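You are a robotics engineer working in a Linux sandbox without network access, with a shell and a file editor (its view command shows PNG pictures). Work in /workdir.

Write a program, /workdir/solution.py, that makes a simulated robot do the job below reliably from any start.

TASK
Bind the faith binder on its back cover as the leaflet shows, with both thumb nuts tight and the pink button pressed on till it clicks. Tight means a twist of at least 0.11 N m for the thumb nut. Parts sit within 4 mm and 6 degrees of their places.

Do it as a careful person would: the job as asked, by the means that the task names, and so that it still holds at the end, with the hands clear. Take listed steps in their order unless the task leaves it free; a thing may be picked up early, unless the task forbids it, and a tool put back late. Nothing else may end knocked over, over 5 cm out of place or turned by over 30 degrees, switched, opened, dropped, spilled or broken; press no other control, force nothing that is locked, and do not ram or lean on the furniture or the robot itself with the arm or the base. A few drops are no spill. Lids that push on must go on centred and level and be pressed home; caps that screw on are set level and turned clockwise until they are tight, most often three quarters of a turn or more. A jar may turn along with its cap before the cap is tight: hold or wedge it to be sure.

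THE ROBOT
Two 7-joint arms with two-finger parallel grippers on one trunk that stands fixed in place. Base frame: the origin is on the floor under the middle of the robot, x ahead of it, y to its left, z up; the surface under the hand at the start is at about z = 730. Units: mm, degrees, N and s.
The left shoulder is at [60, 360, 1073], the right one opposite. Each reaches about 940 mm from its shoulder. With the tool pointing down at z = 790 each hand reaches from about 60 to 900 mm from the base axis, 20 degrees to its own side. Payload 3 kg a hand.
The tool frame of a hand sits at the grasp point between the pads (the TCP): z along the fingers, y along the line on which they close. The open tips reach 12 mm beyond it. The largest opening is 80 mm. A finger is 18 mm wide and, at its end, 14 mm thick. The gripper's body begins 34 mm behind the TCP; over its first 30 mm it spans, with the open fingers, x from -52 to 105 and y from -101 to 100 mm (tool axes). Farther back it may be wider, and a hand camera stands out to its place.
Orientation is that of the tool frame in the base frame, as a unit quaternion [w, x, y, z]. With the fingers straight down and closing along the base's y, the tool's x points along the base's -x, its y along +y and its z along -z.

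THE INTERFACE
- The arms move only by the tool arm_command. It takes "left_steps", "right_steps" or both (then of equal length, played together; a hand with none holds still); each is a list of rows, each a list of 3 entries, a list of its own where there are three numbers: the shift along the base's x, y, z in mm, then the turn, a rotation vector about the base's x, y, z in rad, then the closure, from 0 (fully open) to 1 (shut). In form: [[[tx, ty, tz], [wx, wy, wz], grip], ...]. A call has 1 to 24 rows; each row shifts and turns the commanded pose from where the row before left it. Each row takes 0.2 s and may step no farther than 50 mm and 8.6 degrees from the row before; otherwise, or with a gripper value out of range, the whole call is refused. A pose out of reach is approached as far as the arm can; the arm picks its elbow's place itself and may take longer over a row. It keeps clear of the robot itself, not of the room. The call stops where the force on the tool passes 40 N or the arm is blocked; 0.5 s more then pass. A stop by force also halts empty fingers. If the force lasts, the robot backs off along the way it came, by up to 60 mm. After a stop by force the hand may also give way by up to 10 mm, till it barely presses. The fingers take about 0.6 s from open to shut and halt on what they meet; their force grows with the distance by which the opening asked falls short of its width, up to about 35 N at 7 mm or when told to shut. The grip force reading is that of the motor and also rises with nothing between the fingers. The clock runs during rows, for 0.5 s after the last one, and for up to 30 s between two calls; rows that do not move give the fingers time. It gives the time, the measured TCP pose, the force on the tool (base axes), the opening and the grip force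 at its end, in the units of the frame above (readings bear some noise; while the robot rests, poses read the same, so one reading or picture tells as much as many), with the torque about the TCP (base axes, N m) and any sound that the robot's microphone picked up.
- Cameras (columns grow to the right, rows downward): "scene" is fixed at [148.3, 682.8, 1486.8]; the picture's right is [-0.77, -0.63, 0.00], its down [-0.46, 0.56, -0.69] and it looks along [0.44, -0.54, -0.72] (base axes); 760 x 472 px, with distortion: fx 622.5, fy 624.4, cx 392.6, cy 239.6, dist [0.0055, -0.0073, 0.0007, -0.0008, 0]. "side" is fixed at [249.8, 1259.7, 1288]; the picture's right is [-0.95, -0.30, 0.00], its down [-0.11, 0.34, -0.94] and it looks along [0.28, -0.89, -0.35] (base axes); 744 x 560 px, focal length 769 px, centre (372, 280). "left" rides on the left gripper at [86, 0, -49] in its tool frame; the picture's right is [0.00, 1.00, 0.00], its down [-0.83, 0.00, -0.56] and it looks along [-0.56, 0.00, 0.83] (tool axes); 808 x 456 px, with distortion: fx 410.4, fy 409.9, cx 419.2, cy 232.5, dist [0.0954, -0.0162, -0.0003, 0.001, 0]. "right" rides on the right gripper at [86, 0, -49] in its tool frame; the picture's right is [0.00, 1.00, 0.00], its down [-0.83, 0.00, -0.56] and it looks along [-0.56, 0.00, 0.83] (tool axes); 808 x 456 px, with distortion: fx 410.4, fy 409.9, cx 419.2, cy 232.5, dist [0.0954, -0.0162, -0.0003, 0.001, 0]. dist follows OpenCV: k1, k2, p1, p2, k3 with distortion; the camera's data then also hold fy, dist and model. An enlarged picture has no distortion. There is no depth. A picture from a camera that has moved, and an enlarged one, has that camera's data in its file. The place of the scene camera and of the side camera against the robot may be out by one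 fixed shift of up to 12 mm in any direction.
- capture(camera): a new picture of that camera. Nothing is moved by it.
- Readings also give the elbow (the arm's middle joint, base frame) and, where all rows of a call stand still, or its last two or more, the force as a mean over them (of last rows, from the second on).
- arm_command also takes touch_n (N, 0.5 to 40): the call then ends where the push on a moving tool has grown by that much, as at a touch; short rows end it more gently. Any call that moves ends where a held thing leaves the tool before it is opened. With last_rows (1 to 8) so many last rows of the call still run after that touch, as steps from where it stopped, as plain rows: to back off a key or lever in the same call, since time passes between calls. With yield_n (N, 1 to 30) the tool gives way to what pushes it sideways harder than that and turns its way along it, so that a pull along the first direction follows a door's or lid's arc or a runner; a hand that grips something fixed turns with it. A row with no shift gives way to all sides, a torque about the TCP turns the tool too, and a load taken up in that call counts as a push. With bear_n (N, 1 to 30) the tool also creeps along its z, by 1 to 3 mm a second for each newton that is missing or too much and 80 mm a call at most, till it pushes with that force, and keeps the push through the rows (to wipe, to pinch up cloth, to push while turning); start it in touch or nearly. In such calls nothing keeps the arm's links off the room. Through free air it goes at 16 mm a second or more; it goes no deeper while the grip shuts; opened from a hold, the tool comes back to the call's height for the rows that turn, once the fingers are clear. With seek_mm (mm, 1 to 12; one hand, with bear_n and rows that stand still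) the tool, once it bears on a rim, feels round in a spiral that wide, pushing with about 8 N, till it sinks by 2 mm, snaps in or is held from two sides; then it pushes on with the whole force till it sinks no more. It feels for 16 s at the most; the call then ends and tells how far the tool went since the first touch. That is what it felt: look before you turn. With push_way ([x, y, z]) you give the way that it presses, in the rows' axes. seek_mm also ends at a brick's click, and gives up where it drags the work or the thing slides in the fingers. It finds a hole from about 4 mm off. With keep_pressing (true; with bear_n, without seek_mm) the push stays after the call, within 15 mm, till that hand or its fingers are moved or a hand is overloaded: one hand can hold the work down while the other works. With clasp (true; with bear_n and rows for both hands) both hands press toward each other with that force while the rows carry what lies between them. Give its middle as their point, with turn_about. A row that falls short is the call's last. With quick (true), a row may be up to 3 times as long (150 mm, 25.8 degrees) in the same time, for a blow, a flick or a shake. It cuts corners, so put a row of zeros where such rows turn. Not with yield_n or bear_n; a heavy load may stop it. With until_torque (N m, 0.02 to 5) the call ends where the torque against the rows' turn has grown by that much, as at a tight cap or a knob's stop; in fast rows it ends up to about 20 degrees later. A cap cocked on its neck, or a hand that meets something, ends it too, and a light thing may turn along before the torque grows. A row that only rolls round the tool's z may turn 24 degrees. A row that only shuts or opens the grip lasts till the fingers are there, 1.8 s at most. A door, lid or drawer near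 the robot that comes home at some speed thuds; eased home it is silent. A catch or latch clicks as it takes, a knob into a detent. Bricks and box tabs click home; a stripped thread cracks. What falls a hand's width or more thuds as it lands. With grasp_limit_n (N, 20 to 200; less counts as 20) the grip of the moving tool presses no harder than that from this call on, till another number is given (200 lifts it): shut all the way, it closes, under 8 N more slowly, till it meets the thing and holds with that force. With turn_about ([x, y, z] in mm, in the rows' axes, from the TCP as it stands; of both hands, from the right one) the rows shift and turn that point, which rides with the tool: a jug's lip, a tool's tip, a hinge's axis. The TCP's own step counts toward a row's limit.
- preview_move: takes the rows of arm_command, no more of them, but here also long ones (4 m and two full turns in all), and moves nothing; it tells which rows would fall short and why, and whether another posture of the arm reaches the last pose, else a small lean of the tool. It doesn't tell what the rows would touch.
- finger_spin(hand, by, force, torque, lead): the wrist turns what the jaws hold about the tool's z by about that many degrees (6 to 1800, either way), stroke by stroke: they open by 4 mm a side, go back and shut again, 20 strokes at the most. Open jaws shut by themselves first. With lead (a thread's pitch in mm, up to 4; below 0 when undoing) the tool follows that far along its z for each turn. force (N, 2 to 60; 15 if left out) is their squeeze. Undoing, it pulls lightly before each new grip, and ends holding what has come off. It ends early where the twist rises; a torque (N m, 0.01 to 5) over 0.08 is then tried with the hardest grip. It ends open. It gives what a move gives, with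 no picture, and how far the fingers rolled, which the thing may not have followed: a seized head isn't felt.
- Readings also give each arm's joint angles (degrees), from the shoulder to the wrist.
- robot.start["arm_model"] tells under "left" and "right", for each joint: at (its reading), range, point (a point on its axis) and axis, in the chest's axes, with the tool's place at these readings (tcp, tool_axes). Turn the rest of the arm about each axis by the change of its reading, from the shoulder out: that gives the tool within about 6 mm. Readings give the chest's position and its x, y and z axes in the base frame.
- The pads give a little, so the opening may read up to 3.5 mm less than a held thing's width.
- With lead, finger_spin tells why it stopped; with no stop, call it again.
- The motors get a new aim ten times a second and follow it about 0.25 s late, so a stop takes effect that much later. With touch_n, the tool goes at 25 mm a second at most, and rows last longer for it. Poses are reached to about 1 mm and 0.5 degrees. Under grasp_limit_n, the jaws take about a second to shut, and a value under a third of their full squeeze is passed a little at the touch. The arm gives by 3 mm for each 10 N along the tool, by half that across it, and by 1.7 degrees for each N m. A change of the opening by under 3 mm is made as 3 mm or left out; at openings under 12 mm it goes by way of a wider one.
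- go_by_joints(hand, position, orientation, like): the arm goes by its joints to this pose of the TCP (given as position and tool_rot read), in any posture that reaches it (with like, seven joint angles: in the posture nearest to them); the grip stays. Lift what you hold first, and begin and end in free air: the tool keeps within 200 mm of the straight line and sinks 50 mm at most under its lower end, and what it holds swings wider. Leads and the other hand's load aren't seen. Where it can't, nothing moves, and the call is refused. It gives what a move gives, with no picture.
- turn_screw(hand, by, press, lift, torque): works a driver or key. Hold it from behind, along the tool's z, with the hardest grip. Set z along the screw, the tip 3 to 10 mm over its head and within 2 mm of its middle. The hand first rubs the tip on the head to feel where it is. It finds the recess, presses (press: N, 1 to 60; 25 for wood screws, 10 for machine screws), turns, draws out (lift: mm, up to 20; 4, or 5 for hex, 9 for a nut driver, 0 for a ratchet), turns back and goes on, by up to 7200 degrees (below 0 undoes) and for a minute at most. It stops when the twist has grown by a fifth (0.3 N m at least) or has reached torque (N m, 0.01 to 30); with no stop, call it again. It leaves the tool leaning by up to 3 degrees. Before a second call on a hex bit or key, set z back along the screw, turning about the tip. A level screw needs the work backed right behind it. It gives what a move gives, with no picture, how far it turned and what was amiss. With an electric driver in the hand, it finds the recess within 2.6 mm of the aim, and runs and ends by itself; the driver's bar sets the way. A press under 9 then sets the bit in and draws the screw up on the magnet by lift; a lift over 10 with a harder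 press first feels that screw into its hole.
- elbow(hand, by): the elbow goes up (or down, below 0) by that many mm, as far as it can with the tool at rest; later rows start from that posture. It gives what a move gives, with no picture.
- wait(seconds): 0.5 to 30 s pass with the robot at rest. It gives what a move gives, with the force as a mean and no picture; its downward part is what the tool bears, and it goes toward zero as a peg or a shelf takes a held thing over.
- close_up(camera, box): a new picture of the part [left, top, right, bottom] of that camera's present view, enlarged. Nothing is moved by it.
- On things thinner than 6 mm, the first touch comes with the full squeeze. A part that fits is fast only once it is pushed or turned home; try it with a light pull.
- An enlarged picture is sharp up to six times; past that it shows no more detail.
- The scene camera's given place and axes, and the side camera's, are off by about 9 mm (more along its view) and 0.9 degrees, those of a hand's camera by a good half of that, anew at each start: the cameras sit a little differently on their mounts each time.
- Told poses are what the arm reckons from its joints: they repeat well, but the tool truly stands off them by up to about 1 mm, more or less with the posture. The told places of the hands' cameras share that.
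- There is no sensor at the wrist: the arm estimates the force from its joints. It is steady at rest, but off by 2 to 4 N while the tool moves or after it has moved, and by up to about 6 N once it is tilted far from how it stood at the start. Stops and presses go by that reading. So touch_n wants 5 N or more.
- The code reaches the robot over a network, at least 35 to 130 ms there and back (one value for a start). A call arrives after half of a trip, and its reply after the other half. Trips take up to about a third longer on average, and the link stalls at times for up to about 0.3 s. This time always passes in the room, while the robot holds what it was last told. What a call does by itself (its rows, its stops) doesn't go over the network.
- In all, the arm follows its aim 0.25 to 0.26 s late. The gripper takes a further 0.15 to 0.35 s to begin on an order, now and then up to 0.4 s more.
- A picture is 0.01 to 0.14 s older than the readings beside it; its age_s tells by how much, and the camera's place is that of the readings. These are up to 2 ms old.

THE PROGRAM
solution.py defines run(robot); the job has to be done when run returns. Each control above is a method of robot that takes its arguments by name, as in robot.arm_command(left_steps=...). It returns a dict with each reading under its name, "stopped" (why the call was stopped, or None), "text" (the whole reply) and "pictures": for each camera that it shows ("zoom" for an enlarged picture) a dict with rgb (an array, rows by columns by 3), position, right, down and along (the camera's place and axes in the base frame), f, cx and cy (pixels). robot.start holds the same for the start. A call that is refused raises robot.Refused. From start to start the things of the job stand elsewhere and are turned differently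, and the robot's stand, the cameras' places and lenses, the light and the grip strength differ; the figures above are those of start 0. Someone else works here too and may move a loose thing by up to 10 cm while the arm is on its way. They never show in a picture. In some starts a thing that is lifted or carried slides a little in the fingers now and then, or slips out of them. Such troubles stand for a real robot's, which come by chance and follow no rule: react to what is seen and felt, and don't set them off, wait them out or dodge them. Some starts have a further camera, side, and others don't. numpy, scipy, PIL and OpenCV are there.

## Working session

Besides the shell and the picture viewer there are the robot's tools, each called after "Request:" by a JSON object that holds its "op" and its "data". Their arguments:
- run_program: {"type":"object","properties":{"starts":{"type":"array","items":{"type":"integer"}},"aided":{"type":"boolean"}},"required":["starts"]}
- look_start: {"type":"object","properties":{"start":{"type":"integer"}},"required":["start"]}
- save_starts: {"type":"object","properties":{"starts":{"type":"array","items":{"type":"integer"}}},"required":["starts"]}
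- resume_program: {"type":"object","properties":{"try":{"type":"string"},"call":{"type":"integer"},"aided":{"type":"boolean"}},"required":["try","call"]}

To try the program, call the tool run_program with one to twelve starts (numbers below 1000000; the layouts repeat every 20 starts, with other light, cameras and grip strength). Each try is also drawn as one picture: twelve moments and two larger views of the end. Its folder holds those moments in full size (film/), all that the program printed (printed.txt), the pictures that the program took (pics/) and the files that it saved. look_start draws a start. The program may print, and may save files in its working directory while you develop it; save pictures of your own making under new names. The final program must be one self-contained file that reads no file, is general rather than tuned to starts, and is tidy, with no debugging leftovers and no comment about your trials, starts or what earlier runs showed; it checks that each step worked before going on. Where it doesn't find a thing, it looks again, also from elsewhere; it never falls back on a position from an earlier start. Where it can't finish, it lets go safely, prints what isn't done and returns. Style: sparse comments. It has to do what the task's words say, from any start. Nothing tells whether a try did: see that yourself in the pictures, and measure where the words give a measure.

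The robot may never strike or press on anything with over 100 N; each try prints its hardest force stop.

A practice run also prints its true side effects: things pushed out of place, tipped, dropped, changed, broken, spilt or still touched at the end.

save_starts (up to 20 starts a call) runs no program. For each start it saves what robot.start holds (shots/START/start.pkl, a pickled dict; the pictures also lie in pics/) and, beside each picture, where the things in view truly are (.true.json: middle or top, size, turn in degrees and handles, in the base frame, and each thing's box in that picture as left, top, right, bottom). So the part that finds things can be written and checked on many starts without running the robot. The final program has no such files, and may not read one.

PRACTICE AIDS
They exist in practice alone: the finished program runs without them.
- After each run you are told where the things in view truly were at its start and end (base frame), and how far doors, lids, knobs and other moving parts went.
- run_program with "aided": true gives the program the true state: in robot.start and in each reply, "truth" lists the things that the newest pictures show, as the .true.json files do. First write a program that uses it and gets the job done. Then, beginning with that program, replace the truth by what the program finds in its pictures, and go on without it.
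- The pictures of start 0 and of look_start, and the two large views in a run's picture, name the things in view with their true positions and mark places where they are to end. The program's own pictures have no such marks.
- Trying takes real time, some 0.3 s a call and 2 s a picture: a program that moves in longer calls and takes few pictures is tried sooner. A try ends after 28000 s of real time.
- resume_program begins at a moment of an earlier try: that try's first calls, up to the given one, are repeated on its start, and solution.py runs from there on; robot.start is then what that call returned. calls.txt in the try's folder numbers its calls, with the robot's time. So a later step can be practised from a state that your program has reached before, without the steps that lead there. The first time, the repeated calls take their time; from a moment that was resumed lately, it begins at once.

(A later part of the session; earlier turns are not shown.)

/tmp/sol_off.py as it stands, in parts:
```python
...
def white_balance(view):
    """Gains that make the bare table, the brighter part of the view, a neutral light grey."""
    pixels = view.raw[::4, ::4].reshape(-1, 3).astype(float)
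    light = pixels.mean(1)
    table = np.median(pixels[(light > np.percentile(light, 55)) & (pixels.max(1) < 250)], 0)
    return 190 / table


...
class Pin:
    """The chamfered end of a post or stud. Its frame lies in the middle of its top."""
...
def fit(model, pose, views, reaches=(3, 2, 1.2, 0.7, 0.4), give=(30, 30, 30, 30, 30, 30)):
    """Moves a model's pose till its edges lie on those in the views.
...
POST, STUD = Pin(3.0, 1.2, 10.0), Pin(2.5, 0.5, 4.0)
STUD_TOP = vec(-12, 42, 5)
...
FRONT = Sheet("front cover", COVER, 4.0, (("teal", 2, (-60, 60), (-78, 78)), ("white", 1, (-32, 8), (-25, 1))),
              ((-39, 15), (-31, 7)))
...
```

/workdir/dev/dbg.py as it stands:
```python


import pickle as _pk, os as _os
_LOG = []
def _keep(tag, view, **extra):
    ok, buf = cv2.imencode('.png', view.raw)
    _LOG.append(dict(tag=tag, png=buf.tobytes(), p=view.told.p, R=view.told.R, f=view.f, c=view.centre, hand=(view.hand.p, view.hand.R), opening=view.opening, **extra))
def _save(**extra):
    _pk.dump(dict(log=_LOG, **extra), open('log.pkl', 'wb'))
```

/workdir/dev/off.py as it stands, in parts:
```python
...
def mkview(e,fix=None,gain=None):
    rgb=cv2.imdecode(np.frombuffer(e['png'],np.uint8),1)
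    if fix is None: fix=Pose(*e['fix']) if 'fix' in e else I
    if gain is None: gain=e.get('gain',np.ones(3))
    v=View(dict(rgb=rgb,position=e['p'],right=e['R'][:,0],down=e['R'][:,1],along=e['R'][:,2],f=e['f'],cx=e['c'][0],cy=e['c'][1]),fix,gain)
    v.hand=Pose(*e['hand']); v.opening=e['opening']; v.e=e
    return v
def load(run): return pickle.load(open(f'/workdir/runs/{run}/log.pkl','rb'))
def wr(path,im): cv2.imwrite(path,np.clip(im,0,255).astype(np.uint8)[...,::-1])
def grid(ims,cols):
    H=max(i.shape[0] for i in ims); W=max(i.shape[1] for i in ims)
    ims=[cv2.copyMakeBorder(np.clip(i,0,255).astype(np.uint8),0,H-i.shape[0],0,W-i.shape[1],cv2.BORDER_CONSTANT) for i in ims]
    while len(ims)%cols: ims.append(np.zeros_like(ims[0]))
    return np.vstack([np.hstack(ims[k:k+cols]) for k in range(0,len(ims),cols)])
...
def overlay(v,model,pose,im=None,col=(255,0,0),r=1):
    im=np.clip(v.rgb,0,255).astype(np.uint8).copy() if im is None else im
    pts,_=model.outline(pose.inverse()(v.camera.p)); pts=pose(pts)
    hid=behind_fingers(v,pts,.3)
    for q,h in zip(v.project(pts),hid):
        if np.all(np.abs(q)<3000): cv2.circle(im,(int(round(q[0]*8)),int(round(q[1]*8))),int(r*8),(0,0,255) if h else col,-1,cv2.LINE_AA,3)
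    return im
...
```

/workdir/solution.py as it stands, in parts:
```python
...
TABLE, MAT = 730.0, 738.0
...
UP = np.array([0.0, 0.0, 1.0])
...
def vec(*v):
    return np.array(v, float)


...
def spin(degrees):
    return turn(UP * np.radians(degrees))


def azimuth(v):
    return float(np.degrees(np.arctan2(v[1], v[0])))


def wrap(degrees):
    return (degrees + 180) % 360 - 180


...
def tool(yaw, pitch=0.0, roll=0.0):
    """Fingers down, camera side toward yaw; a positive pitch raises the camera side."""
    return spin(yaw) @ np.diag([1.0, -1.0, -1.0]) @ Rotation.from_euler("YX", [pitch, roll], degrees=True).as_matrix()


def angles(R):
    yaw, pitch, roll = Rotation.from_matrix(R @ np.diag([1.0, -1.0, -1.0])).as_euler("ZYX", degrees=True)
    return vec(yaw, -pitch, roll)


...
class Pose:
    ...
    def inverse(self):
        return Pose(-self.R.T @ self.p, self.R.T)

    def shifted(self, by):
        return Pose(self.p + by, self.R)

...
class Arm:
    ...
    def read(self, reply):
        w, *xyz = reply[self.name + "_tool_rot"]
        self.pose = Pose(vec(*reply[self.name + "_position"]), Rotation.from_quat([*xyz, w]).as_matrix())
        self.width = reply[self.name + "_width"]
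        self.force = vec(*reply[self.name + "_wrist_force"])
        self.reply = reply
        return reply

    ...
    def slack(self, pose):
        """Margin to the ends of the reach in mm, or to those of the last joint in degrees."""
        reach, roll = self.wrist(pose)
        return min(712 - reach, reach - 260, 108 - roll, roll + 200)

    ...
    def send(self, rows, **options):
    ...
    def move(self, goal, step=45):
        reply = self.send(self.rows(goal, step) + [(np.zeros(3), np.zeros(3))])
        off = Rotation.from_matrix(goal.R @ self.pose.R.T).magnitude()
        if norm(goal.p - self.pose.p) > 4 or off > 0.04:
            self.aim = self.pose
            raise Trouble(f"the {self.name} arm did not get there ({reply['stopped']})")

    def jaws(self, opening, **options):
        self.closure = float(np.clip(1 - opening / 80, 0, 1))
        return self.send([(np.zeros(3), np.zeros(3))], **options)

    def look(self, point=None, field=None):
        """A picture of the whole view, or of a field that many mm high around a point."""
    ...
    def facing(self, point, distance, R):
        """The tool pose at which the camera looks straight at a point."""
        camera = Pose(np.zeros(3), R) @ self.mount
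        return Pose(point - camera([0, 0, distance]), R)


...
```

View /workdir/start0/pics/000_scene.png

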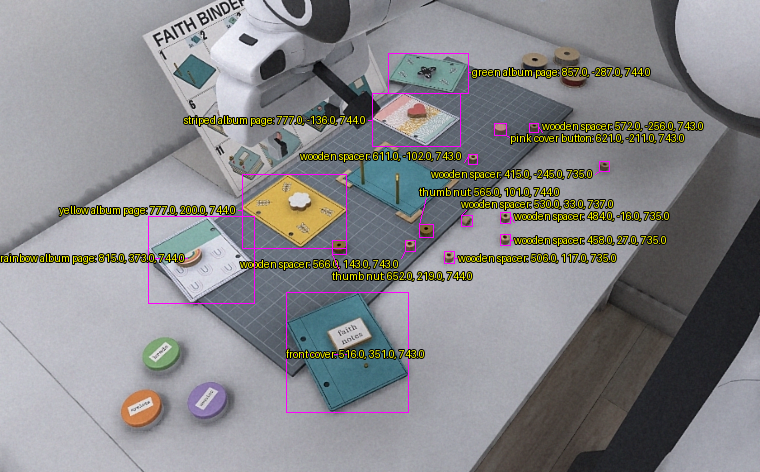

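```bash
cd /workdir && cat dev/tr.py; python3 dev/tr.py | cut -c1-420 | head -70; python3 -c "
import json
d=json.load(open('shots/0/pics/'+sorted(__import__('os').listdir('shots/0/pics'))[-1])) if 0 else None
import glob
f=sorted(glob.glob('shots/0/**/*.true.json',recursive=True)); print(f)
print(json.dumps(json.load(open(f[2])))[:1800])"
```

```text
import json,glob,pickle
import numpy as np
for i in range(20):
    th={}
    for f in glob.glob(f'shots/{i}/pics/*.true.json'):
        for t in json.load(open(f))['things']:
            th[(t['name'],tuple(t['centre']))]=t
    s=pickle.load(open(f'shots/{i}/start.pkl','rb'))
    print(i, 'L',s['left_position'],'R',s['right_position'], 'chest', s['chest position'], list(s['pictures']))
    o=''
    for k in sorted(th):
        t=th[k]
        n=t['name'].split()
        n=n[1] if n[0] in('wooden','thumb') else n[0]
        o+=f"{n}{[int(v) for v in t['centre']]}".replace(' ','')+(f"y{t['yaw']:.0f}" if n not in('spacer','nut','pink') or t['tilt'] else '')+(f"T{t['tilt']}" if t['tilt'] else '')+' '
    print('   ',o)
0 L [613.2, 287.1, 1040.6] R [571.0, -241.5, 1039.8] chest [0.3, -0.0, 1073.2] ['scene', 'right', 'left', 'side']
    front[516,351,743]y-112T4 green[857,-287,744]y109 pink[621,-211,743] rainbow[815,373,744]y81 striped[777,-136,744]y-90 nut[565,101,744] nut[652,219,744] spacer[415,-245,735] spacer[458,27,735] spacer[484,-16,735] spacer[506,117,735] spacer[530,33,737]y-94T90 spacer[566,143,743] spacer[572,-256,743] spacer[611,-102,743] yellow[777,200,744]y-90 
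1 L [611.3, 307.4, 1080.8] R [646.7, -206.5, 973.9] chest [-0.1, 0.1, 1073.1] ['scene', 'right', 'left', 'side']
    front[371,108,737]y12 green[753,-352,744]y6 pink[603,-204,743] rainbow[768,367,744]y108 striped[714,-126,744]y10 nut[483,-139,736] nut[569,198,744] spacer[355,-164,735] spacer[486,-220,738]y-61T32 spacer[507,80,743] spacer[515,-326,743] spacer[520,-268,743] spacer[549,-85,743] spacer[568,-268,743] spacer[577,-145,743] yellow[727,200,744]y-90 
2 L [615.3, 329.6, 993.4] R [663.1, -107.9, 1023.2] chest [-0.0, -0.3, 1073.1] ['scene', 'right', 'left', 'side']
    front[552,412,745]y16 green[791,-288,744]y35 pink[512,25,743] rainbow[741,435,744]y-30 striped[727,-86,744]y-90 nut[467,74,736] nut[484,249,740]y89T90 spacer[396,-91,735] spacer[396,56,735] spacer[459,178,735] spacer[511,-169,743] spacer[519,-113,743] spacer[524,79,743] spacer[547,-14,743] spacer[564,-285,743] yellow[727,250,744]y-90 
3 L [508.6, 280.0, 1065.4] R [554.4, -157.3, 985.6] chest [0.1, -0.0, 1073.0] ['scene', 'right', 'left', 'side']
    front[455,266,742]y-1T5 green[737,-267,744]y76 pink[607,-80,743] rainbow[752,413,744]y-108 striped[727,-86,744]y-90 nut[443,89,736] nut[561,430,744] spacer[421,-47,735] spacer[448,-171,735] spacer[463,-108,735] spacer[483,-238,737]y84T90 spacer[507,-291,743] spacer[518,75,743] spacer[519,-334,735] spacer[529,-72,743] yellow[727,250,744]y-90 
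4 L [514.6, 314.5, 1033.9] R [538.2, -181.9, 1077.3] chest [-0.1, -0.0, 1073.0] ['scene', 'right', 'left', 'side']
    front[560,365,745]y-49 green[834,-259,744]y150 pink[496,-172,735] rainbow[841,465,744]y-26 striped[777,-86,744]y-90 nut[578,139,744] nut[589,-56,744] spacer[393,-181,735] spacer[435,72,735] spacer[451,-28,735] spacer[531,25,737]y-79T90 spacer[562,97,743] spacer[579,-206,743] spacer[640,-181,743] spacer[648,-111,743] yellow[777,250,744]y-90 
5 L [575.0, 323.3, 1009.2] R [577.3, -174.3, 985.8] chest [0.0, 0.0, 1072.9] ['scene', 'right', 'left', 'side']
    front[504,410,745]y-154 green[820,-264,744]y-149T5 pink[446,-9,735] rainbow[756,415,744]y158 striped[712,-67,744]y86 nut[433,144,736] nut[605,174,744] spacer[368,-43,735] spacer[412,-75,735] spacer[418,-193,735] spacer[425,92,735] spacer[477,116,735] spacer[526,-38,743] spacer[554,-178,743] spacer[609,-318,743] yellow[727,250,744]y-90 
6 L [432.4, 301.7, 1041.0] R [620.1, -184.1, 988.9] chest [0.1, -0.1, 1073.0] ['scene', 'right', 'left', 'side']
    front[662,408,745]y-6 green[827,-236,744]y-90 pink[610,-92,743] rainbow[916,418,744]y-114 striped[794,-83,744]y0 nut[619,228,744] nut[683,256,744] spacer[440,-75,735] spacer[468,-179,735] spacer[514,22,735] spacer[537,80,735] spacer[576,-33,737]y41T90 spacer[584,-324,735] spacer[628,-22,743] spacer[690,-5,743] yellow[827,250,744]y-90 
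7 L [540.3, 323.2, 992.1] R [535.6, -162.6, 1079.6] chest [0.2, -0.0, 1073.0] ['scene', 'right', 'left', 'side']
    front[552,363,745]y104 green[778,-352,744]y96 pink[403,-138,735] rainbow[823,370,744]y-105T5 striped[727,-136,744]y-90 nut[510,214,744] nut[573,194,744] spacer[449,-116,735] spacer[452,98,735] spacer[482,-288,735] spacer[498,-190,743] spacer[498,-147,743] spacer[506,-41,743] spacer[522,49,743] spacer[529,-291,743] yellow[727,200,744]y-90 
8 L [522.6, 207.7, 979.5] R [563.9, -338.9, 1058.0] chest [-0.1, 0.0, 1073.1] ['scene', 'right', 'left', 'side']
    front[558,309,745]y-83 green[790,-395,744]y-14 pink[540,-438,743] rainbow[749,267,744]y151 striped[727,-236,744]y-90 nut[484,-129,736] nut[600,-167,744] spacer[437,25,735] spacer[455,-408,735] spacer[480,-331,735] spacer[483,-60,737]y-89T90 spacer[523,-142,743] spacer[545,-252,743] spacer[562,-186,743] spacer[596,-401,743] yellow[727,100,744]y-90 
9 L [534.7, 197.9, 1072.3] R [511.5, -162.6, 995.5] chest [0.1, 0.1, 1073.0] ['scene', 'right', 'left', 'side']
    front[519,299,745]y2 green[777,-311,744]y-170 pink[597,-354,743] rainbow[693,368,744]y-59 striped[727,-136,744]y-90 nut[426,13,736] nut[524,39,744] spacer[414,-48,735] spacer[481,-361,735] spacer[482,10,735] spacer[483,-216,735] spacer[506,-25,743] spacer[534,-280,743] spacer[536,-380,735] spacer[576,-77,743] yellow[727,200,744]y-90 
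10 L [575.7, 361.2, 1058.6] R [480.4, -70.9, 976.0] chest [-0.1, -0.1, 1072.9] ['scene', 'right', 'left', 'side']
    front[463,389,743]y-67T4 green[720,-296,744]y75 pink[465,76,735] rainbow[739,442,744]y51 striped[727,-86,744]y-90 nut[510,91,744] nut[531,39,744] spacer[410,-80,735] spacer[422,-194,735] spacer[445,-100,735] spacer[511,-222,743] spacer[541,-116,743] spacer[554,-209,743] spacer[561,224,743] spacer[601,-224,743] yellow[727,250,744]y-90 
11 L [500.9, 204.4, 1017.4] R [575.8, -286.3, 1031.6] chest [-0.0, 0.1, 1072.9] ['scene', 'right', 'left', 'side']
    front[559,244,745]y-168 green[769,-404,744]y92 pink[441,-313,735] rainbow[851,321,744]y155 striped[777,-186,744]y-90 nut[485,-4,736] nut[557,-65,744] spacer[407,-155,735] spacer[510,-344,735] spacer[511,-130,735] spacer[531,-14,735] spacer[547,-137,743] spacer[564,-181,743] spacer[575,-434,735] spacer[621,-249,743] yellow[777,150,744]y-90 
12 L [576.7, 199.1, 1001.5] R [532.5, -206.9, 993.7] chest [0.1, 0.1, 1073.0] ['scene', 'right', 'left', 'side']
    front[473,267,743]y105T4 green[804,-356,744]y-152 pink[551,-239,743] rainbow[820,328,744]y-104T5 striped[727,-186,744]y-90 nut[516,5,744] nut[609,391,740]y-2T90 spacer[380,-305,735] spacer[381,-102,735] spacer[468,7,735] spacer[489,-384,739]y-62T44 spacer[502,68,743] spacer[505,-346,743] spacer[526,-161,743] spacer[581,-429,735] yellow[727,150,744]y-90 
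13 L [491.4, 193.2, 1061.3] R [525.0, -157.3, 1063.4] chest [0.0, -0.1, 1073.0] ['scene', 'right', 'left', 'side']
    front[503,292,745]y53 green[728,-360,744]y-139 pink[409,-88,735] rainbow[727,300,744]y-90 striped[727,-186,744]y-90 nut[486,-62,738]y81T22 nut[555,-150,744] spacer[394,-271,735] spacer[459,20,735] spacer[487,-422,738]y101T26 spacer[507,-275,743] spacer[519,-18,743] spacer[523,-394,743] spacer[530,-313,743] spacer[542,-194,743] yellow[710,152,744]y-180 
14 L [642.7, 213.1, 1050.0] R [485.8, -215.7, 1048.6] chest [0.0, -0.2, 1073.1] ['scene', 'right', 'left', 'side']
    front[517,265,743]y48T4 green[857,-343,744]y-98 pink[477,-193,735] rainbow[750,336,744]y-169 striped[777,-186,744]y-90 nut[464,-81,736] nut[503,-35,736] spacer[505,-90,735] spacer[530,97,735] spacer[557,-169,743] spacer[560,-316,743] spacer[581,-11,743] spacer[595,-215,743] spacer[615,-120,743] spacer[647,-201,743] yellow[777,150,744]y-90 
15 L [616.8, 301.4, 1018.8] R [522.6, -91.9, 1055.6] chest [-0.1, 0.1, 1073.0] ['scene', 'right', 'left', 'side']
    front[561,375,745]y0 green[818,-265,744]y-19T6 pink[382,-127,735] rainbow[714,437,744]y83 striped[727,-86,744]y-90 nut[451,267,736] nut[517,156,744] spacer[417,-78,735] spacer[438,-8,735] spacer[453,-149,735] spacer[486,-97,735] spacer[501,-58,743] spacer[535,-257,743] spacer[542,-12,743] spacer[609,-172,743] yellow[727,250,744]y-90 
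16 L [494.8, 277.3, 1034.5] R [497.1, -197.4, 1030.9] chest [-0.1, 0.0, 1073.1] ['scene', 'right', 'left', 'side']
    front[472,349,743]y-83T4 green[754,-320,744]y155 pink[444,-293,735] rainbow[688,371,744]y35 striped[727,-136,744]y-90 nut[523,29,744] nut[577,124,744] spacer[402,68,735] spacer[415,17,735] spacer[502,-160,743] spacer[516,-354,743] spacer[528,-83,743] spacer[556,-323,743] spacer[591,-117,743] spacer[602,-381,735] yellow[727,200,744]y-90 
17 L [518.4, 290.8, 1004.7] R [659.1, -219.9, 1047.7] chest [0.1, 0.1, 1073.0] ['scene', 'right', 'left', 'side']
    front[500,431,745]y166 green[798,-294,744]y147 pink[481,-317,735] rainbow[816,419,744]y-124 striped[727,-86,744]y-90 nut[482,283,736] nut[505,140,744] spacer[362,46,735] spacer[432,73,735] spacer[481,39,735] spacer[481,191,735] spacer[487,-121,738]y58T45 spacer[489,-60,737]y-89T90 spacer[521,34,743] spacer[540,-31,743] yellow[727,250,744]y-90 
18 L [487.1, 228.2, 1037.1] R [613.0, -245.2, 1038.2] chest [0.1, -0.3, 1072.9] ['scene', 'right', 'left', 'side']
    front[455,214,737]y-19 green[835,-401,744]y-22 pink[615,-144,743] rainbow[720,311,744]y-160 striped[765,-204,744]y-163 nut[537,-114,739]y112T42 nut[643,70,744] spacer[477,-24,735] spacer[498,-135,735] spacer[511,-308,735] spacer[532,-364,737]y-103T90 spacer[534,-48,735] spacer[627,-329,743] spacer[649,-250,743] spacer[655,-429,738]y30T32 yellow[777,150,744]y-90 
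19 L [477.4, 238.0, 1048.0] R [580.6, -181.8, 1020.6] chest [-0.2, 0.2, 1073.0] ['scene', 'right', 'left', 'side']
    front[473,307,741]y-13T3 green[820,-377,744]y2 pink[538,-94,740]y32T29 rainbow[750,355,744]y-78 striped[777,-186,744]y-90 nut[555,143,744] nut[559,89,744] spacer[408,-205,735] spacer[494,-66,735] spacer[508,65,735] spacer[530,-145,737]y-92T90 spacer[594,-163,743] spacer[606,-414,743] spacer[632,-239,743] spacer[644,-157,743] yellow[777,150,744]y-90 
['shots/0/pics/000_left.true.json', 'shots/0/pics/000_right.true.json', 'shots/0/pics/000_scene.true.json', 'shots/0/pics/000_side.true.json']
{"time_s": 0.0, "things": [{"name": "green album page", "centre": [857.0, -287.0, 744.0], "size": [114.0, 148.0, 13.0], "yaw": 109.0, "tilt": 0, "foot_top_z": [738.0, 751.0], "box": [388, 53, 468, 93]}, {"name": "wooden spacer", "centre": [611.0, -102.0, 743.0], "size": [16.0, 14.0, 10.0], "yaw": 16.0, "tilt": 0, "foot_top_z": [738.0, 748.0], "box": [468, 154, 477, 164]}, {"name": "wooden spacer", "centre": [566.0, 143.0, 743.0], "size": [16.0, 14.0, 10.0], "yaw": 40.0, "tilt": 0, "foot_top_z": [738.0, 748.0], "box": [405, 240, 415, 251]}, {"name": "yellow album page", "centre": [777.0, 200.0, 744.0], "size": [114.0, 148.0, 13.0], "yaw": -90.0, "tilt": 0, "foot_top_z": [738.0, 751.0], "box": [242, 174, 346, 248]}, {"name": "wooden spacer", "centre": [506.0, 117.0, 735.0], "size": [16.0, 14.0, 10.0], "yaw": 165.0, "tilt": 0, "foot_top_z": [730.0, 740.0], "box": [444, 251, 454, 263]}, {"name": "wooden spacer", "centre": [458.0, 27.0, 735.0], "size": [16.0, 14.0, 10.0], "yaw": -7.0, "tilt": 0, "foot_top_z": [730.0, 740.0], "box": [500, 234, 510, 245]}, {"name": "rainbow album page", "centre": [815.0, 373.0, 744.0], "size": [114.0, 148.0, 13.0], "yaw": 81.0, "tilt": 0, "foot_top_z":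 [738.0, 751.0], "box": [148, 216, 254, 303]}, {"name": "wooden spacer", "centre": [530.0, 33.0, 737.0], "size": [16.0, 14.0, 10.0], "yaw": -94.0, "tilt": 90, "foot_top_z": [727.0, 747.0], "box": [461, 215, 472, 226]}, {"name": "wooden spacer", "centre": [415.0, -245.0, 735.0], "size": [16.0, 14.0, 10.0], "yaw": -88.0, "tilt": 0, "foot_top_z": [730.0, 740.0], "box": [599, 161, 609, 171]}, {"name": "striped album page", "centre": [777.0, -136.0, 744.0], "size": [114.0, 148.0, 13.0], "yaw": -90.0, "tilt": 0, "foot_top_z": [738.0, 751.0], "box": [372, 93, 460, 146]}, {"name": "wooden spacer", "centr
```

```bash
cd /workdir && cat > dev/build.sh <<'EOF'
#!/bin/bash
# build.sh [extra files...] : concatenates dev/src/*.py and the extras into solution.py
cd /workdir && cat dev/src/*.py "$@" > solution.py && python3 -c "import ast;ast.parse(open('solution.py').read())" && wc -l solution.py
EOF
chmod +x dev/build.sh
cat > dev/probe0.py <<'EOF'


def _setup(robot, run):
    D = _pk.load(open(f'/workdir/runs/{run}/log.pkl', 'rb'))
    fx = _pk.load(open(f'/workdir/runs/{run}/fix.pkl', 'rb'))
    arms = [Arm(robot, 'left'), Arm(robot, 'right')]
    for a in arms:
        a.fix = Pose(*fx[a.name])
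        e = [e for e in D['log'] if e['arm'] == a.name and e['tag'] == 'near'][0]
        class V: raw = cv2.imdecode(np.frombuffer(e['png'], np.uint8), 1)
        a.gain = white_balance(V)
    return arms, D['truth']
def _shot(a, tag, *args, **extra):
    v = a.look(*args); _keep(tag, v, arm=a.name, fix=(a.fix.p, a.fix.R), gain=a.gain, q=a.reply[a.name + '_joint angles'], **extra); return v
def _park(a): a.move(Pose(vec(380, 440, 1020) if a.side > 0 else vec(540, -300, 1020), tool(180)))
def _say(a, tag):
    r = a.reply
    print(tag, np.round(a.pose.p, 1), np.round(angles(a.pose.R), 1), 'w', a.width, 'g', r[a.name + '_gripper_force'], 'F', a.force, 'T', r[a.name + '_wrist_torque'], r['stopped'], r.get('sound', ''))
EOF
cat > dev/p1.py <<'EOF'


def run(robot):
    (L, R), truth = _setup(robot, '007_start9')
    try:
        _park(R)
        posts = [vec(595, 80, 808), vec(675, 80, 808)]
        mid = vec(635, 80, 800)
        for a in (L, R):
            for yaw, pitch, dist in ((90 if a is L else 130, 0, 150), (180, 0, 160), (270, 0, 150), (180, -15, 170)):
                try: a.move(a.facing(mid, dist, tool(yaw, pitch)))
                except Trouble as e: print(e); continue
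                _shot(a, 'posts')
                for p in posts: _shot(a, 'post', p, 35, post=p)
            a.move(a.aim.shifted(UP * 80))
            if a is L:
                a.move(Pose(vec(600, 190, 850), tool(180))); a.jaws(0)
                a.move(Pose(vec(600, 190, 760), tool(180)))
                a.send([(vec(0, 0, -1.5), np.zeros(3))] * 20, touch_n=5); _say(a, 'touch')
                print(a.reply['text'][:900])
                a.move(Pose(vec(600, 190, 870), tool(180)))
            for t in truth:
                if t['size'][0] < 100 or (t['centre'][1] > 0) != (a is L): continue
                sheet = globals()[t['name'].split()[0].upper()]
                pose = Pose(vec(*t['centre'][:2], MAT + sheet.thickness), spin(t['yaw'] + 180))
                knob = pose(np.r_[np.mean(sheet.knob, 1), 0])
                opts = [Pose(knob + UP * 13, tool(t['yaw'] + k)) for k in (0, 180)]
                g = max(opts, key=a.slack)
                a.jaws(60)
                a.move(Pose(np.r_[a.aim.p[:2], 870], a.aim.R)); a.move(g.shifted(UP * 110))
                v = _shot(a, 'page', pose.p, 220, thing=t)
                pose, sc = fit(sheet, pose, [v], (8, 4, 2, 1, .5))
                knob = pose(np.r_[np.mean(sheet.knob, 1), 0])
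                g = Pose(np.r_[knob[:2], MAT + sheet.thickness + 13], tool(azimuth(g.R[:, 0]) + wrap(2 * (azimuth(pose.R[:, 0]) - azimuth(g.R[:, 0]))) / 2))
                print(sheet.name, round(sc, 2), np.round(pose.p, 1), round(a.slack(g)), 'rel', round(wrap(azimuth(g.R[:, 0]) - azimuth(pose.R[:, 0]))))
                a.move(g, 20); _shot(a, 'pre', sheet=sheet.name, pose=(pose.p, pose.R))
                a.jaws(0); _say(a, ' shut')
                held = a.pose.inverse() @ pose
                a.move(g.shifted(UP * 50), 15); _say(a, ' lifted')
                v = _shot(a, 'held', sheet=sheet.name, pose=((a.pose @ held).p, (a.pose @ held).R))
                p2, sc = fit(sheet, a.pose @ held, [v], (8, 4, 2, 1, .5))
                d = (a.pose @ held).inverse() @ p2
                print('  in hand', round(sc, 2), np.round(d.p, 1), np.round(np.degrees(Rotation.from_matrix(d.R).as_rotvec()), 1))
                if sheet is not FRONT or 1:
                    a.move(g.shifted(UP * 1), 15); a.jaws(60); a.move(g.shifted(UP * 110))
                if sheet is FRONT:
                    for yaw in (150, 240):
                        a.move(a.facing(pose(STUD_TOP), 130, tool(yaw, 0))); _shot(a, 'stud', pose(STUD_TOP), 25); _shot(a, 'cover', pose=(pose.p, pose.R))
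            a.move(Pose(np.r_[a.aim.p[:2], 900], a.aim.R)); _park(a)
    finally:
        _save()
EOF
dev/build.sh dev/dbg.py dev/probe0.py dev/p1.py
```

```text
753 solution.py
```

Request:
{"op": "run_program", "data": {"starts": [9]}}

```text
start 9: the program ran to its end; ended at 141 s after 110 calls; force stops 0; side effects: none; picture: runs/009_start9/film.png
truly, at the start (base frame, mm): green album page middle [777.0, -311.0, 744.0], turned -170.0 degrees; wooden spacer middle [482.0, 10.0, 735.0], turned -119.0 degrees; wooden spacer middle [483.0, -216.0, 735.0], turned -159.0 degrees; yellow album page middle [727.0, 200.0, 744.0], turned -90.0 degrees; wooden spacer middle [506.0, -25.0, 743.0], turned 86.0 degrees; wooden spacer middle [414.0, -48.0, 735.0], turned 163.0 degrees; rainbow album page middle [693.0, 368.0, 744.0], turned -59.0 degrees; wooden spacer middle [481.0, -361.0, 735.0], turned -170.0 degrees; wooden spacer middle [576.0, -77.0, 743.0], turned 52.0 degrees; striped album page middle [727.0, -136.0, 744.0], turned -90.0 degrees; wooden spacer middle [534.0, -280.0, 743.0], turned 104.0 degrees; wooden spacer middle [536.0, -380.0, 735.0], turned 107.0 degrees; front cover middle [519.0, 299.0, 745.0], turned 2.0 degrees; thumb nut middle [426.0, 13.0, 736.0], turned 126.0 degrees; thumb nut middle [524.0, 39.0, 744.0], turned 44.0 degrees; pink cover button middle [597.0, -354.0, 743.0], turned -73.0 degrees
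truly, at the end (base frame, mm): green album page middle [777.0, -312.0, 744.0], turned -170.0 degrees; wooden spacer middle [482.0, 10.0, 735.0], turned -119.0 degrees; wooden spacer middle [483.0, -216.0, 735.0], turned -159.0 degrees; yellow album page middle [727.0, 200.0, 744.0], turned -90.0 degrees; wooden spacer middle [506.0, -25.0, 743.0], turned 86.0 degrees; wooden spacer middle [414.0, -48.0, 735.0], turned 163.0 degrees; rainbow album page middle [693.0, 368.0, 744.0], turned -59.0 degrees; wooden spacer middle [481.0, -361.0, 735.0], turned -170.0 degrees; wooden spacer middle [576.0, -77.0, 743.0], turned 52.0 degrees; striped album page middle [726.0, -136.0, 744.0], turned -90.0 degrees; wooden spacer middle [534.0, -280.0, 743.0], turned 104.0 degrees; wooden spacer middle [536.0, -380.0, 735.0], turned 107.0 degrees; front cover middle [519.0, 299.0, 745.0], turned 2.0 degrees; thumb nut middle [426.0, 13.0, 736.0], turned 126.0 degrees; thumb nut middle [524.0, 39.0, 744.0], turned 44.0 degrees; pink cover button middle [597.0, -354.0, 743.0], turned -73.0 degrees
t_tool_rot: [-0.002, 0.001, 1.0, 0.0]
left_wrist_force: [0.0, 0.9, 0.6]
left_wrist_torque: [-0.08, 0.05, -0.05]
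left_width: 0.0
left_gripper_force: 26.9
left_joint angles: [21.5, 36.4, -3.4, 120.6, 5.4, 23.2, 13.6]
left_elbow: [297.9, 271.8, 1278.2]
right_position: [539.7, -300.2, 1020.2]
right_tool_rot: [0.0, -0.001, 1.0, 0.0]
right_wrist_force: [-0.7, -0.5, -0.5]
right_wrist_torque: [-0.02, -0.06, -0.02]
right_width: 79.9
right_gripper_force: 0.0
right_joint angles: [11.0, -7.3, -3.9, 135.1, -0.6, 52.3, 7.5]
right_elbow: [102.0, -358.0, 1397.1]
left joints allow a turn about the tool's z of: [270.0, -140.0]
chest position: [0.1, 0.1, 1073.0]
chest axes: [[1.0, 0.0, 0.0], [0.0, 1.0, 0.0], [0.0, 0.0, 1.0]]
stopped in row 8 (left hand): the force on the tool changed by as much as was asked; the commanded pose now lies on the row's line, 
yellow page 0.78 [726.3 200.7 741.1] 101 rel 0
 shut [726.3 186.2 754. ] [90.2 -0.2  0. ] w 37.7 g 34.9 F [ 0.4  0.5 -1.6] T [-0.19, -0.17, -0.09] None 
 lifted [725.8 186.4 803.7] [90.2 -0.2  0. ] w 37.7 g 35.0 F [ 0.7  1.7 -2.7] T [-0.25, 0.15, -0.25] None 
  in hand 0.64 [-0.2 -0.3  0.7] [ 0.5  0.1 -0.1]
rainbow page 0.77 [692.5 367.9 741.2] 141 rel 0
 shut [699.8 355.8 753.6] [ 1.207e+02 -5.000e-01 -1.000e-01] w 20.7 g 34.8 F [0.9 0.5 0. ] T [-0.04, 0.25, 0.01] None 
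 lifted [699.7 355.4 804.2] [ 1.207e+02 -5.000e-01 -1.000e-01] w 20.7 g 34.9 F [-0.7 -0.1 -3.7] T [0.08, -0.01, -0.2] None 
  in hand 0.61 [ 1.5 -0.2 -1.6] [ 1.5 -2.  -0.6]
front cover 0.81 [517.9 298.6 741.3] 100 rel 0
 shut [529.3 311.  754.8] [-1.783e+02 -3.000e-01 -1.000e-01] w 37.4 g 34.7 F [-0.2  1.5 -0.9] T [-0.15, -0.01, -0.02] None 
 lifted [528.8 311.1 804.9] [-1.783e+02 -3.000e-01 -1.000e-01] w 37.4 g 35.1 F [ 0.8  2.7 -4. ] T [-0.21, 0.2, -0.25] None 
  in hand 0.57 [ 0.3 -0.1  0.6] [0.3 1.1 0.4]
green page 0.54 [ 776.5 -311.8  739.2] 87 rel 180
 shut [ 761.3 -314.7  754.2] [-169.2   -0.    -0.2] w 32.2 g 35.0 F [-0.7  0.8 -0.3] T [-0.26, 0.05, -0.23] None 
 lifted [ 760.7 -315.4  803.5] [-1.692e+02  1.000e-01 -2.000e-01] w 32.2 g 34.9 F [-0.1  0.1 -2.9] T [-0.07, 0.14, 0.11] None 
  in hand 0.59 [ 0.2  1.4 -1.6] [-2.2  1.3 -0.7]
striped page 0.88 [ 726.5 -135.5  740.5] 92 rel -180
 shut [ 724.6 -151.1  753.9] [-89.8   0.2  -0.1] w 37.0 g 34.9 F [ 0.   0.1 -0.7] T [-0.14, 0.21, 0.14] None 
 lifted [ 724.5 -151.   803.9] [-89.8   0.2  -0.1] w 37.0 g 34.9 F [-0.5  0.8 -2.4] T [-0.07, 0.06, -0.1] None 
  in hand 0.85 [-0.5 -0.1  0. ] [1.1 0.7 0.6]
```

```bash
cd /workdir && head -c 1200 runs/009_start9/printed.txt; grep -n "stopped in row" runs/009_start9/printed.txt; cat > /tmp/v.py <<'EOF'
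import sys; sys.path.insert(0,'/workdir/dev')
from off import *
D=load('009_start9')
ims=[mkview(e).rgb for e in D['log'] if e['tag']=='held']
ims+=[mkview(e).rgb for e in D['log'] if e['tag']=='stud'][:1]
wr('/tmp/a.png',grid(ims,2))
ims=[cv2.resize(mkview(e).rgb[:,200:608],None,fx=.8,fy=.8) for e in D['log'] if e['tag']=='post'][:8]
wr('/tmp/b.png',grid(ims,4))
EOF
python3 /tmp/v.py
```

```text
touch [600.5 189.1 750.2] [179.9   0.2   0. ] w 0.0 g 26.9 F [0.  0.9 0.6] T [-0.08, 0.05, -0.05] stopped in row 8 (left hand): the force on the tool changed by as much as was asked; the commanded pose now lies on the row's line, as far along as the tool got 
clock: 27.1
left_position: [600.5, 189.1, 750.2]
left_tool_rot: [-0.002, 0.001, 1.0, 0.0]
left_wrist_force: [0.0, 0.9, 0.6]
left_wrist_torque: [-0.08, 0.05, -0.05]
left_width: 0.0
left_gripper_force: 26.9
left_joint angles: [21.5, 36.4, -3.4, 120.6, 5.4, 23.2, 13.6]
left_elbow: [297.9, 271.8, 1278.2]
right_position: [539.7, -300.2, 1020.2]
right_tool_rot: [0.0, -0.001, 1.0, 0.0]
right_wrist_force: [-0.7, -0.5, -0.5]
right_wrist_torque: [-0.02, -0.06, -0.02]
right_width: 79.9
right_gripper_force: 0.0
right_joint angles: [11.0, -7.3, -3.9, 135.1, -0.6, 52.3, 7.5]
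right_elbow: [102.0, -358.0, 1397.1]
left joints allow a turn about the tool's z of: [270.0, -140.0]
chest position: [0.1, 0.1, 1073.0]
chest axes: [[1.0, 0.0, 0.0], [0.0, 1.0, 0.0], [0.0, 0.0, 1.0]]
stopped in row 8 (left hand): the force on the tool changed by as much as was asked; the commanded pose now lies on the row's line, 
yellow page 0.78 [726.3 200.7 741.1] 101:touch [600.5 189.1 750.2] [179.9   0.2   0. ] w 0.0 g 26.9 F [0.  0.9 0.6] T [-0.08, 0.05, -0.05] stopped in row 8 (left hand): the force on the tool changed by as much as was asked; the commanded pose now lies on the row's line, as far along as the tool got 
22:stopped in row 8 (left hand): the force on the tool changed by as much as was asked; the commanded pose now lies on the row's line, 
```

View /tmp/a.png

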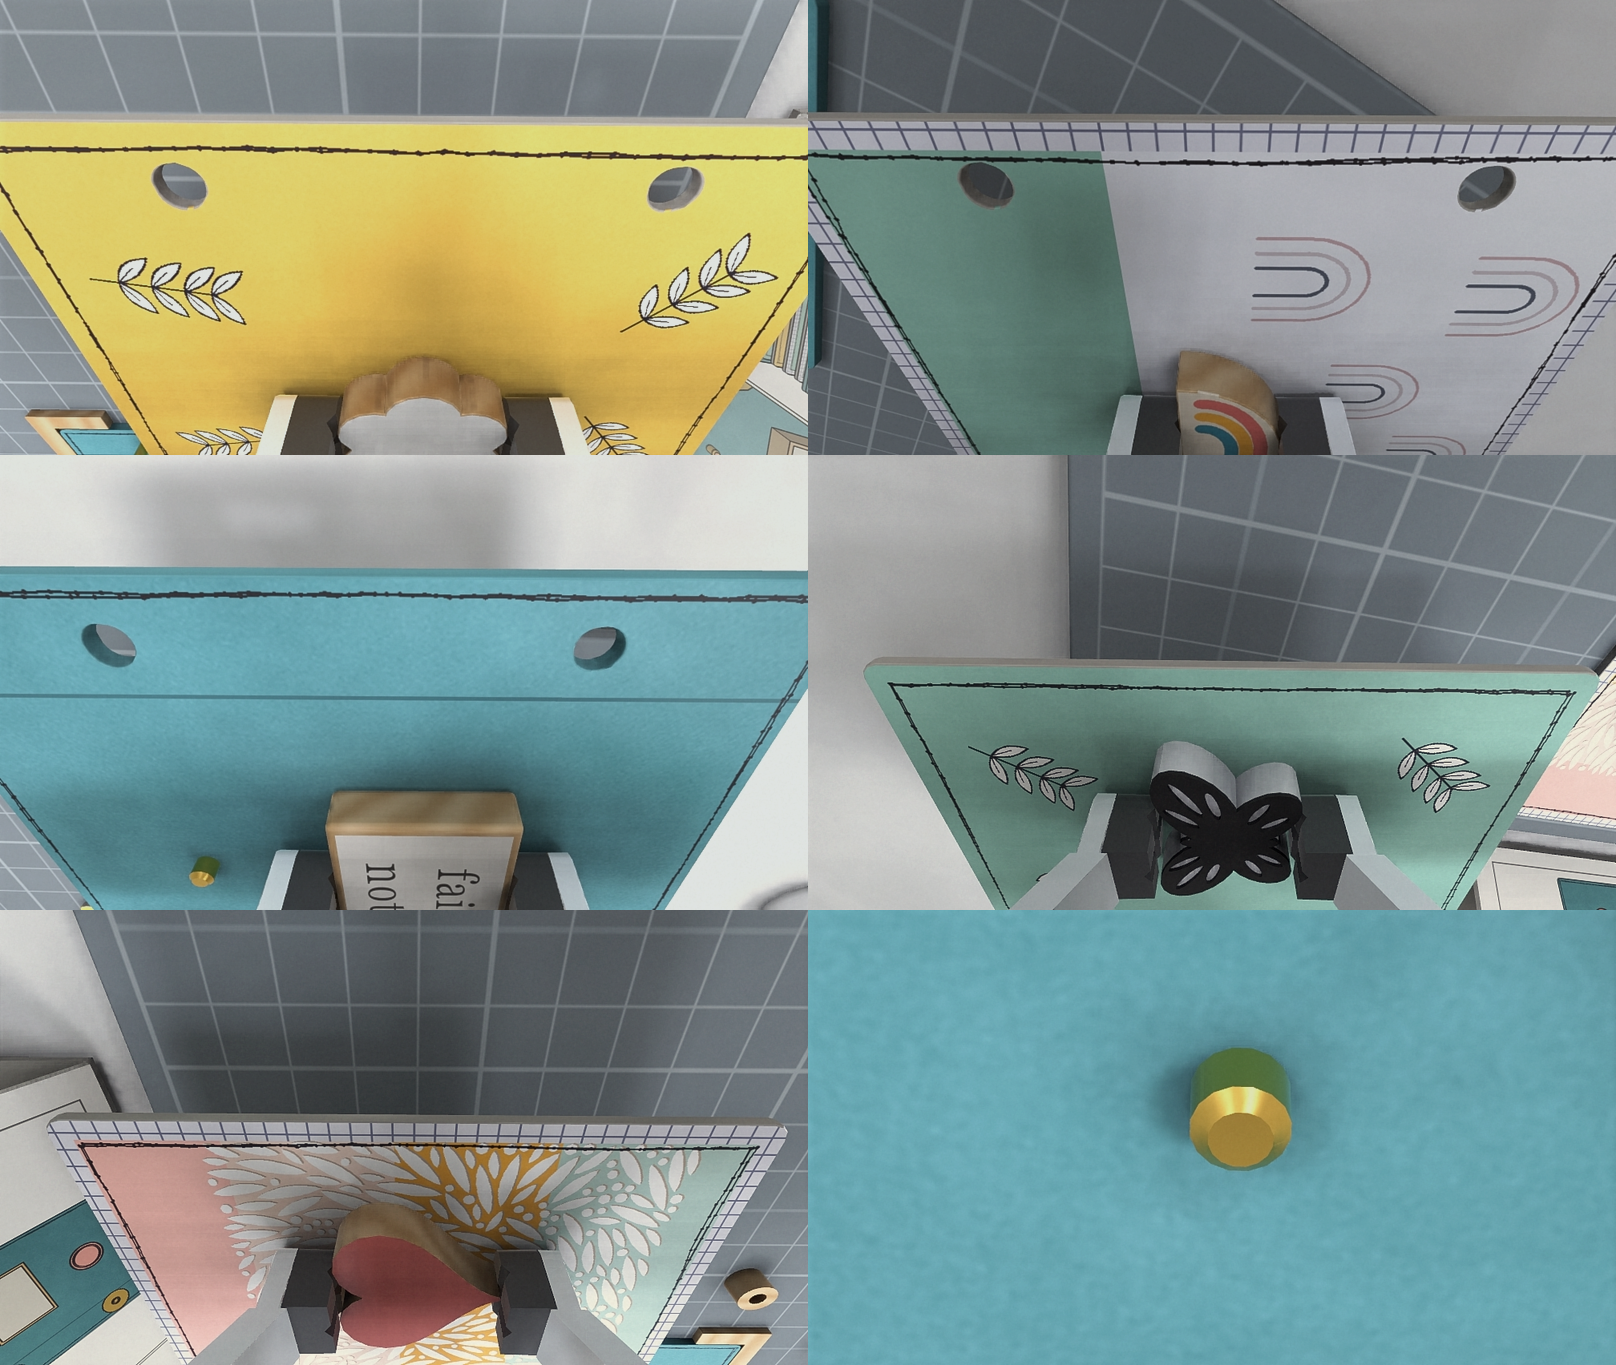

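View /tmp/b.png

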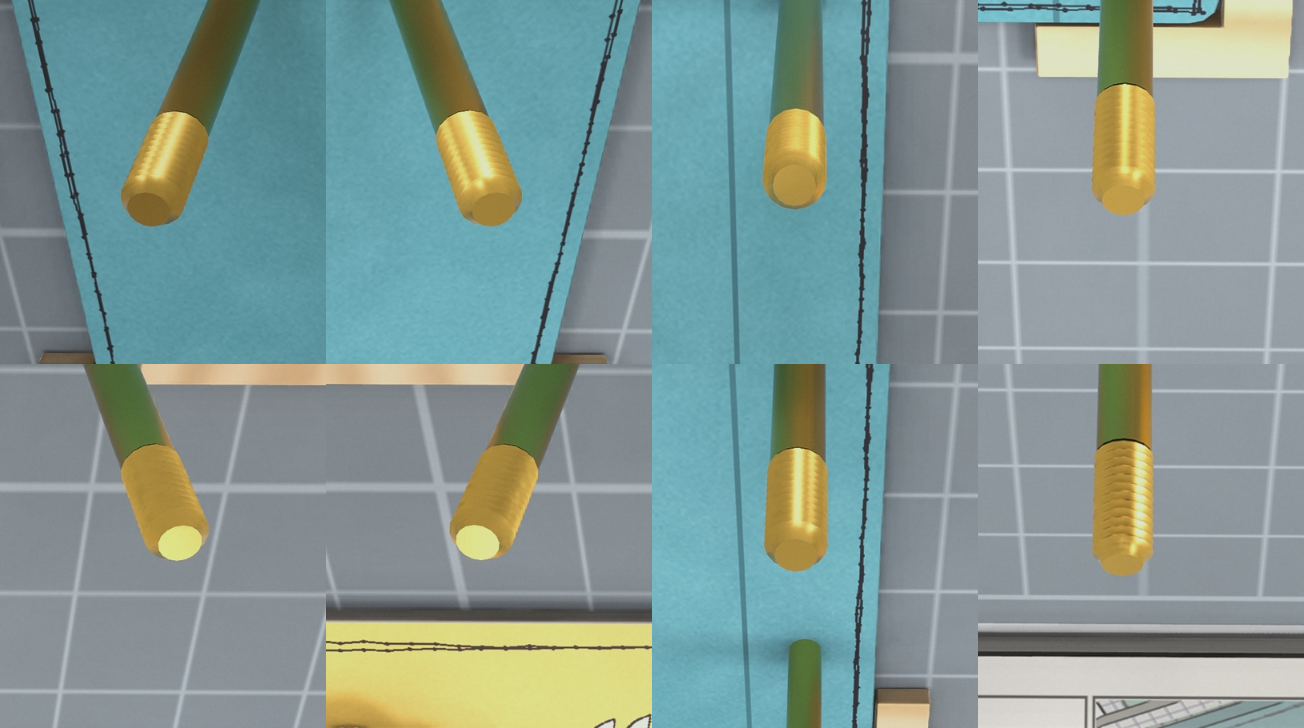

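```bash
cd /workdir && cat > /tmp/v.py <<'EOF'
import sys; sys.path.insert(0,'/workdir/dev')
from off import *
np.set_printoptions(precision=2,suppress=True)
D=load('009_start9')
fixed=(30,30,30,.01,.01,.01)
ims=[]
for arm in ('left','right'):
  for px in (595,675):
    V=[mkview(e) for e in D['log'] if e['tag']=='post' and e['arm']==arm and e['post'][0]==px]
    best=None
    for r,c in ((3,1.2),(3,1.0),(3,1.4),(2.9,1.0),(3.1,1.2)):
        m=Pin(r,c,10)
        p,s=fit(m,Pose(vec(px,80,808),np.eye(3)),V,(5,3,2,1,.5,.3),fixed)
        print(arm,px,r,c,p.p,round(s,2))
    p,s=fit(POST,Pose(vec(px,80,808),np.eye(3)),V,(5,3,2,1,.5,.3),fixed)
    for v in V:
        q,s=fit(POST,p,[v],(2,1,.5,.3),(30,30,.001,.01,.01,.01)); print('     ',q.p-p.p,round(s,2))
        if px==595: ims.append(overlay(v,POST,p)[60:400,240:570])
V=[mkview(e) for e in D['log'] if e['tag']=='stud']
C=[mkview(e) for e in D['log'] if e['tag']=='cover']
cov,s=fit(FRONT,Pose(*C[0].e['pose']),C,(3,2,1,.5)); print(cov.p,s)
for r,c,l in ((2.5,.5,4),(2,.7,4),(2.5,.9,4),(2.25,.8,4)):
    m=Pin(r,c,l); p,s=fit(m,Pose(cov(STUD_TOP),np.eye(3)),V,(4,2,1,.5,.3),fixed); print(r,c,cov.inverse()(p.p),s)
wr('/tmp/a.png',grid(ims,4))
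EOF
python3 /tmp/v.py
```

```text
left 595 3 1.2 [594.82  77.73 809.48] 0.74
left 595 3 1.0 [594.81  77.73 809.28] 0.74
left 595 3 1.4 [594.81  77.73 809.69] 0.74
left 595 2.9 1.0 [594.71  77.78 809.6 ] 0.71
left 595 3.1 1.2 [594.64  77.82 809.51] 0.72
      [-0.39  0.23  0.  ] 0.96
      [-0.1   0.03  0.  ] 0.99
      [-0.1  0.3  0. ] 0.95
      [-0.16 -0.04 -0.  ] 0.94
left 675 3 1.2 [675.21  77.94 809.42] 0.86
left 675 3 1.0 [675.21  77.94 809.21] 0.85
left 675 3 1.4 [675.21  77.93 809.72] 0.88
left 675 2.9 1.0 [675.3   77.96 809.55] 0.8
left 675 3.1 1.2 [675.27  78.01 809.13] 0.74
      [-0.08  0.21  0.  ] 0.96
      [ 0.11 -0.04 -0.  ] 0.87
      [0.01 0.05 0.  ] 0.95
      [ 0.48  0.02 -0.  ] 0.84
right 595 3 1.2 [594.11  78.12 809.88] 0.64
right 595 3 1.0 [594.11  78.12 809.68] 0.64
right 595 3 1.4 [594.11  78.12 810.08] 0.64
right 595 2.9 1.0 [594.15  78.23 809.92] 0.65
right 595 3.1 1.2 [594.14  78.28 809.77] 0.64
      [ 0.3   0.51 -0.  ] 0.99
      [0.04 0.29 0.  ] 1.0
      [-0.01  0.02 -0.  ] 0.95
      [-0.01 -0.01 -0.  ] 0.93
right 675 3 1.2 [674.55  78.53 809.99] 0.67
right 675 3 1.0 [674.55  78.53 809.71] 0.67
right 675 3 1.4 [674.55  78.52 810.14] 0.68
right 675 2.9 1.0 [674.61  78.48 809.86] 0.66
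right 675 3.1 1.2 [674.61  78.35 809.8 ] 0.61
      [-0.05  0.1  -0.  ] 0.87
      [ 0.04 -0.08 -0.  ] 0.84
      [-0.26 -0.49 -0.  ] 0.95
      [ 0.18 -0.46 -0.  ] 0.84
[518.58 298.51 740.11] 0.7478173709263947
2.5 0.5 [-12.16  40.15   7.09] 0.6588960426592162
2 0.7 [-12.36  39.64   7.47] 0.5778935148390115
2.5 0.9 [-12.11  40.19   7.55] 0.643011882679827
2.25 0.8 [-12.17  39.91   7.63] 0.7060219539192839
```

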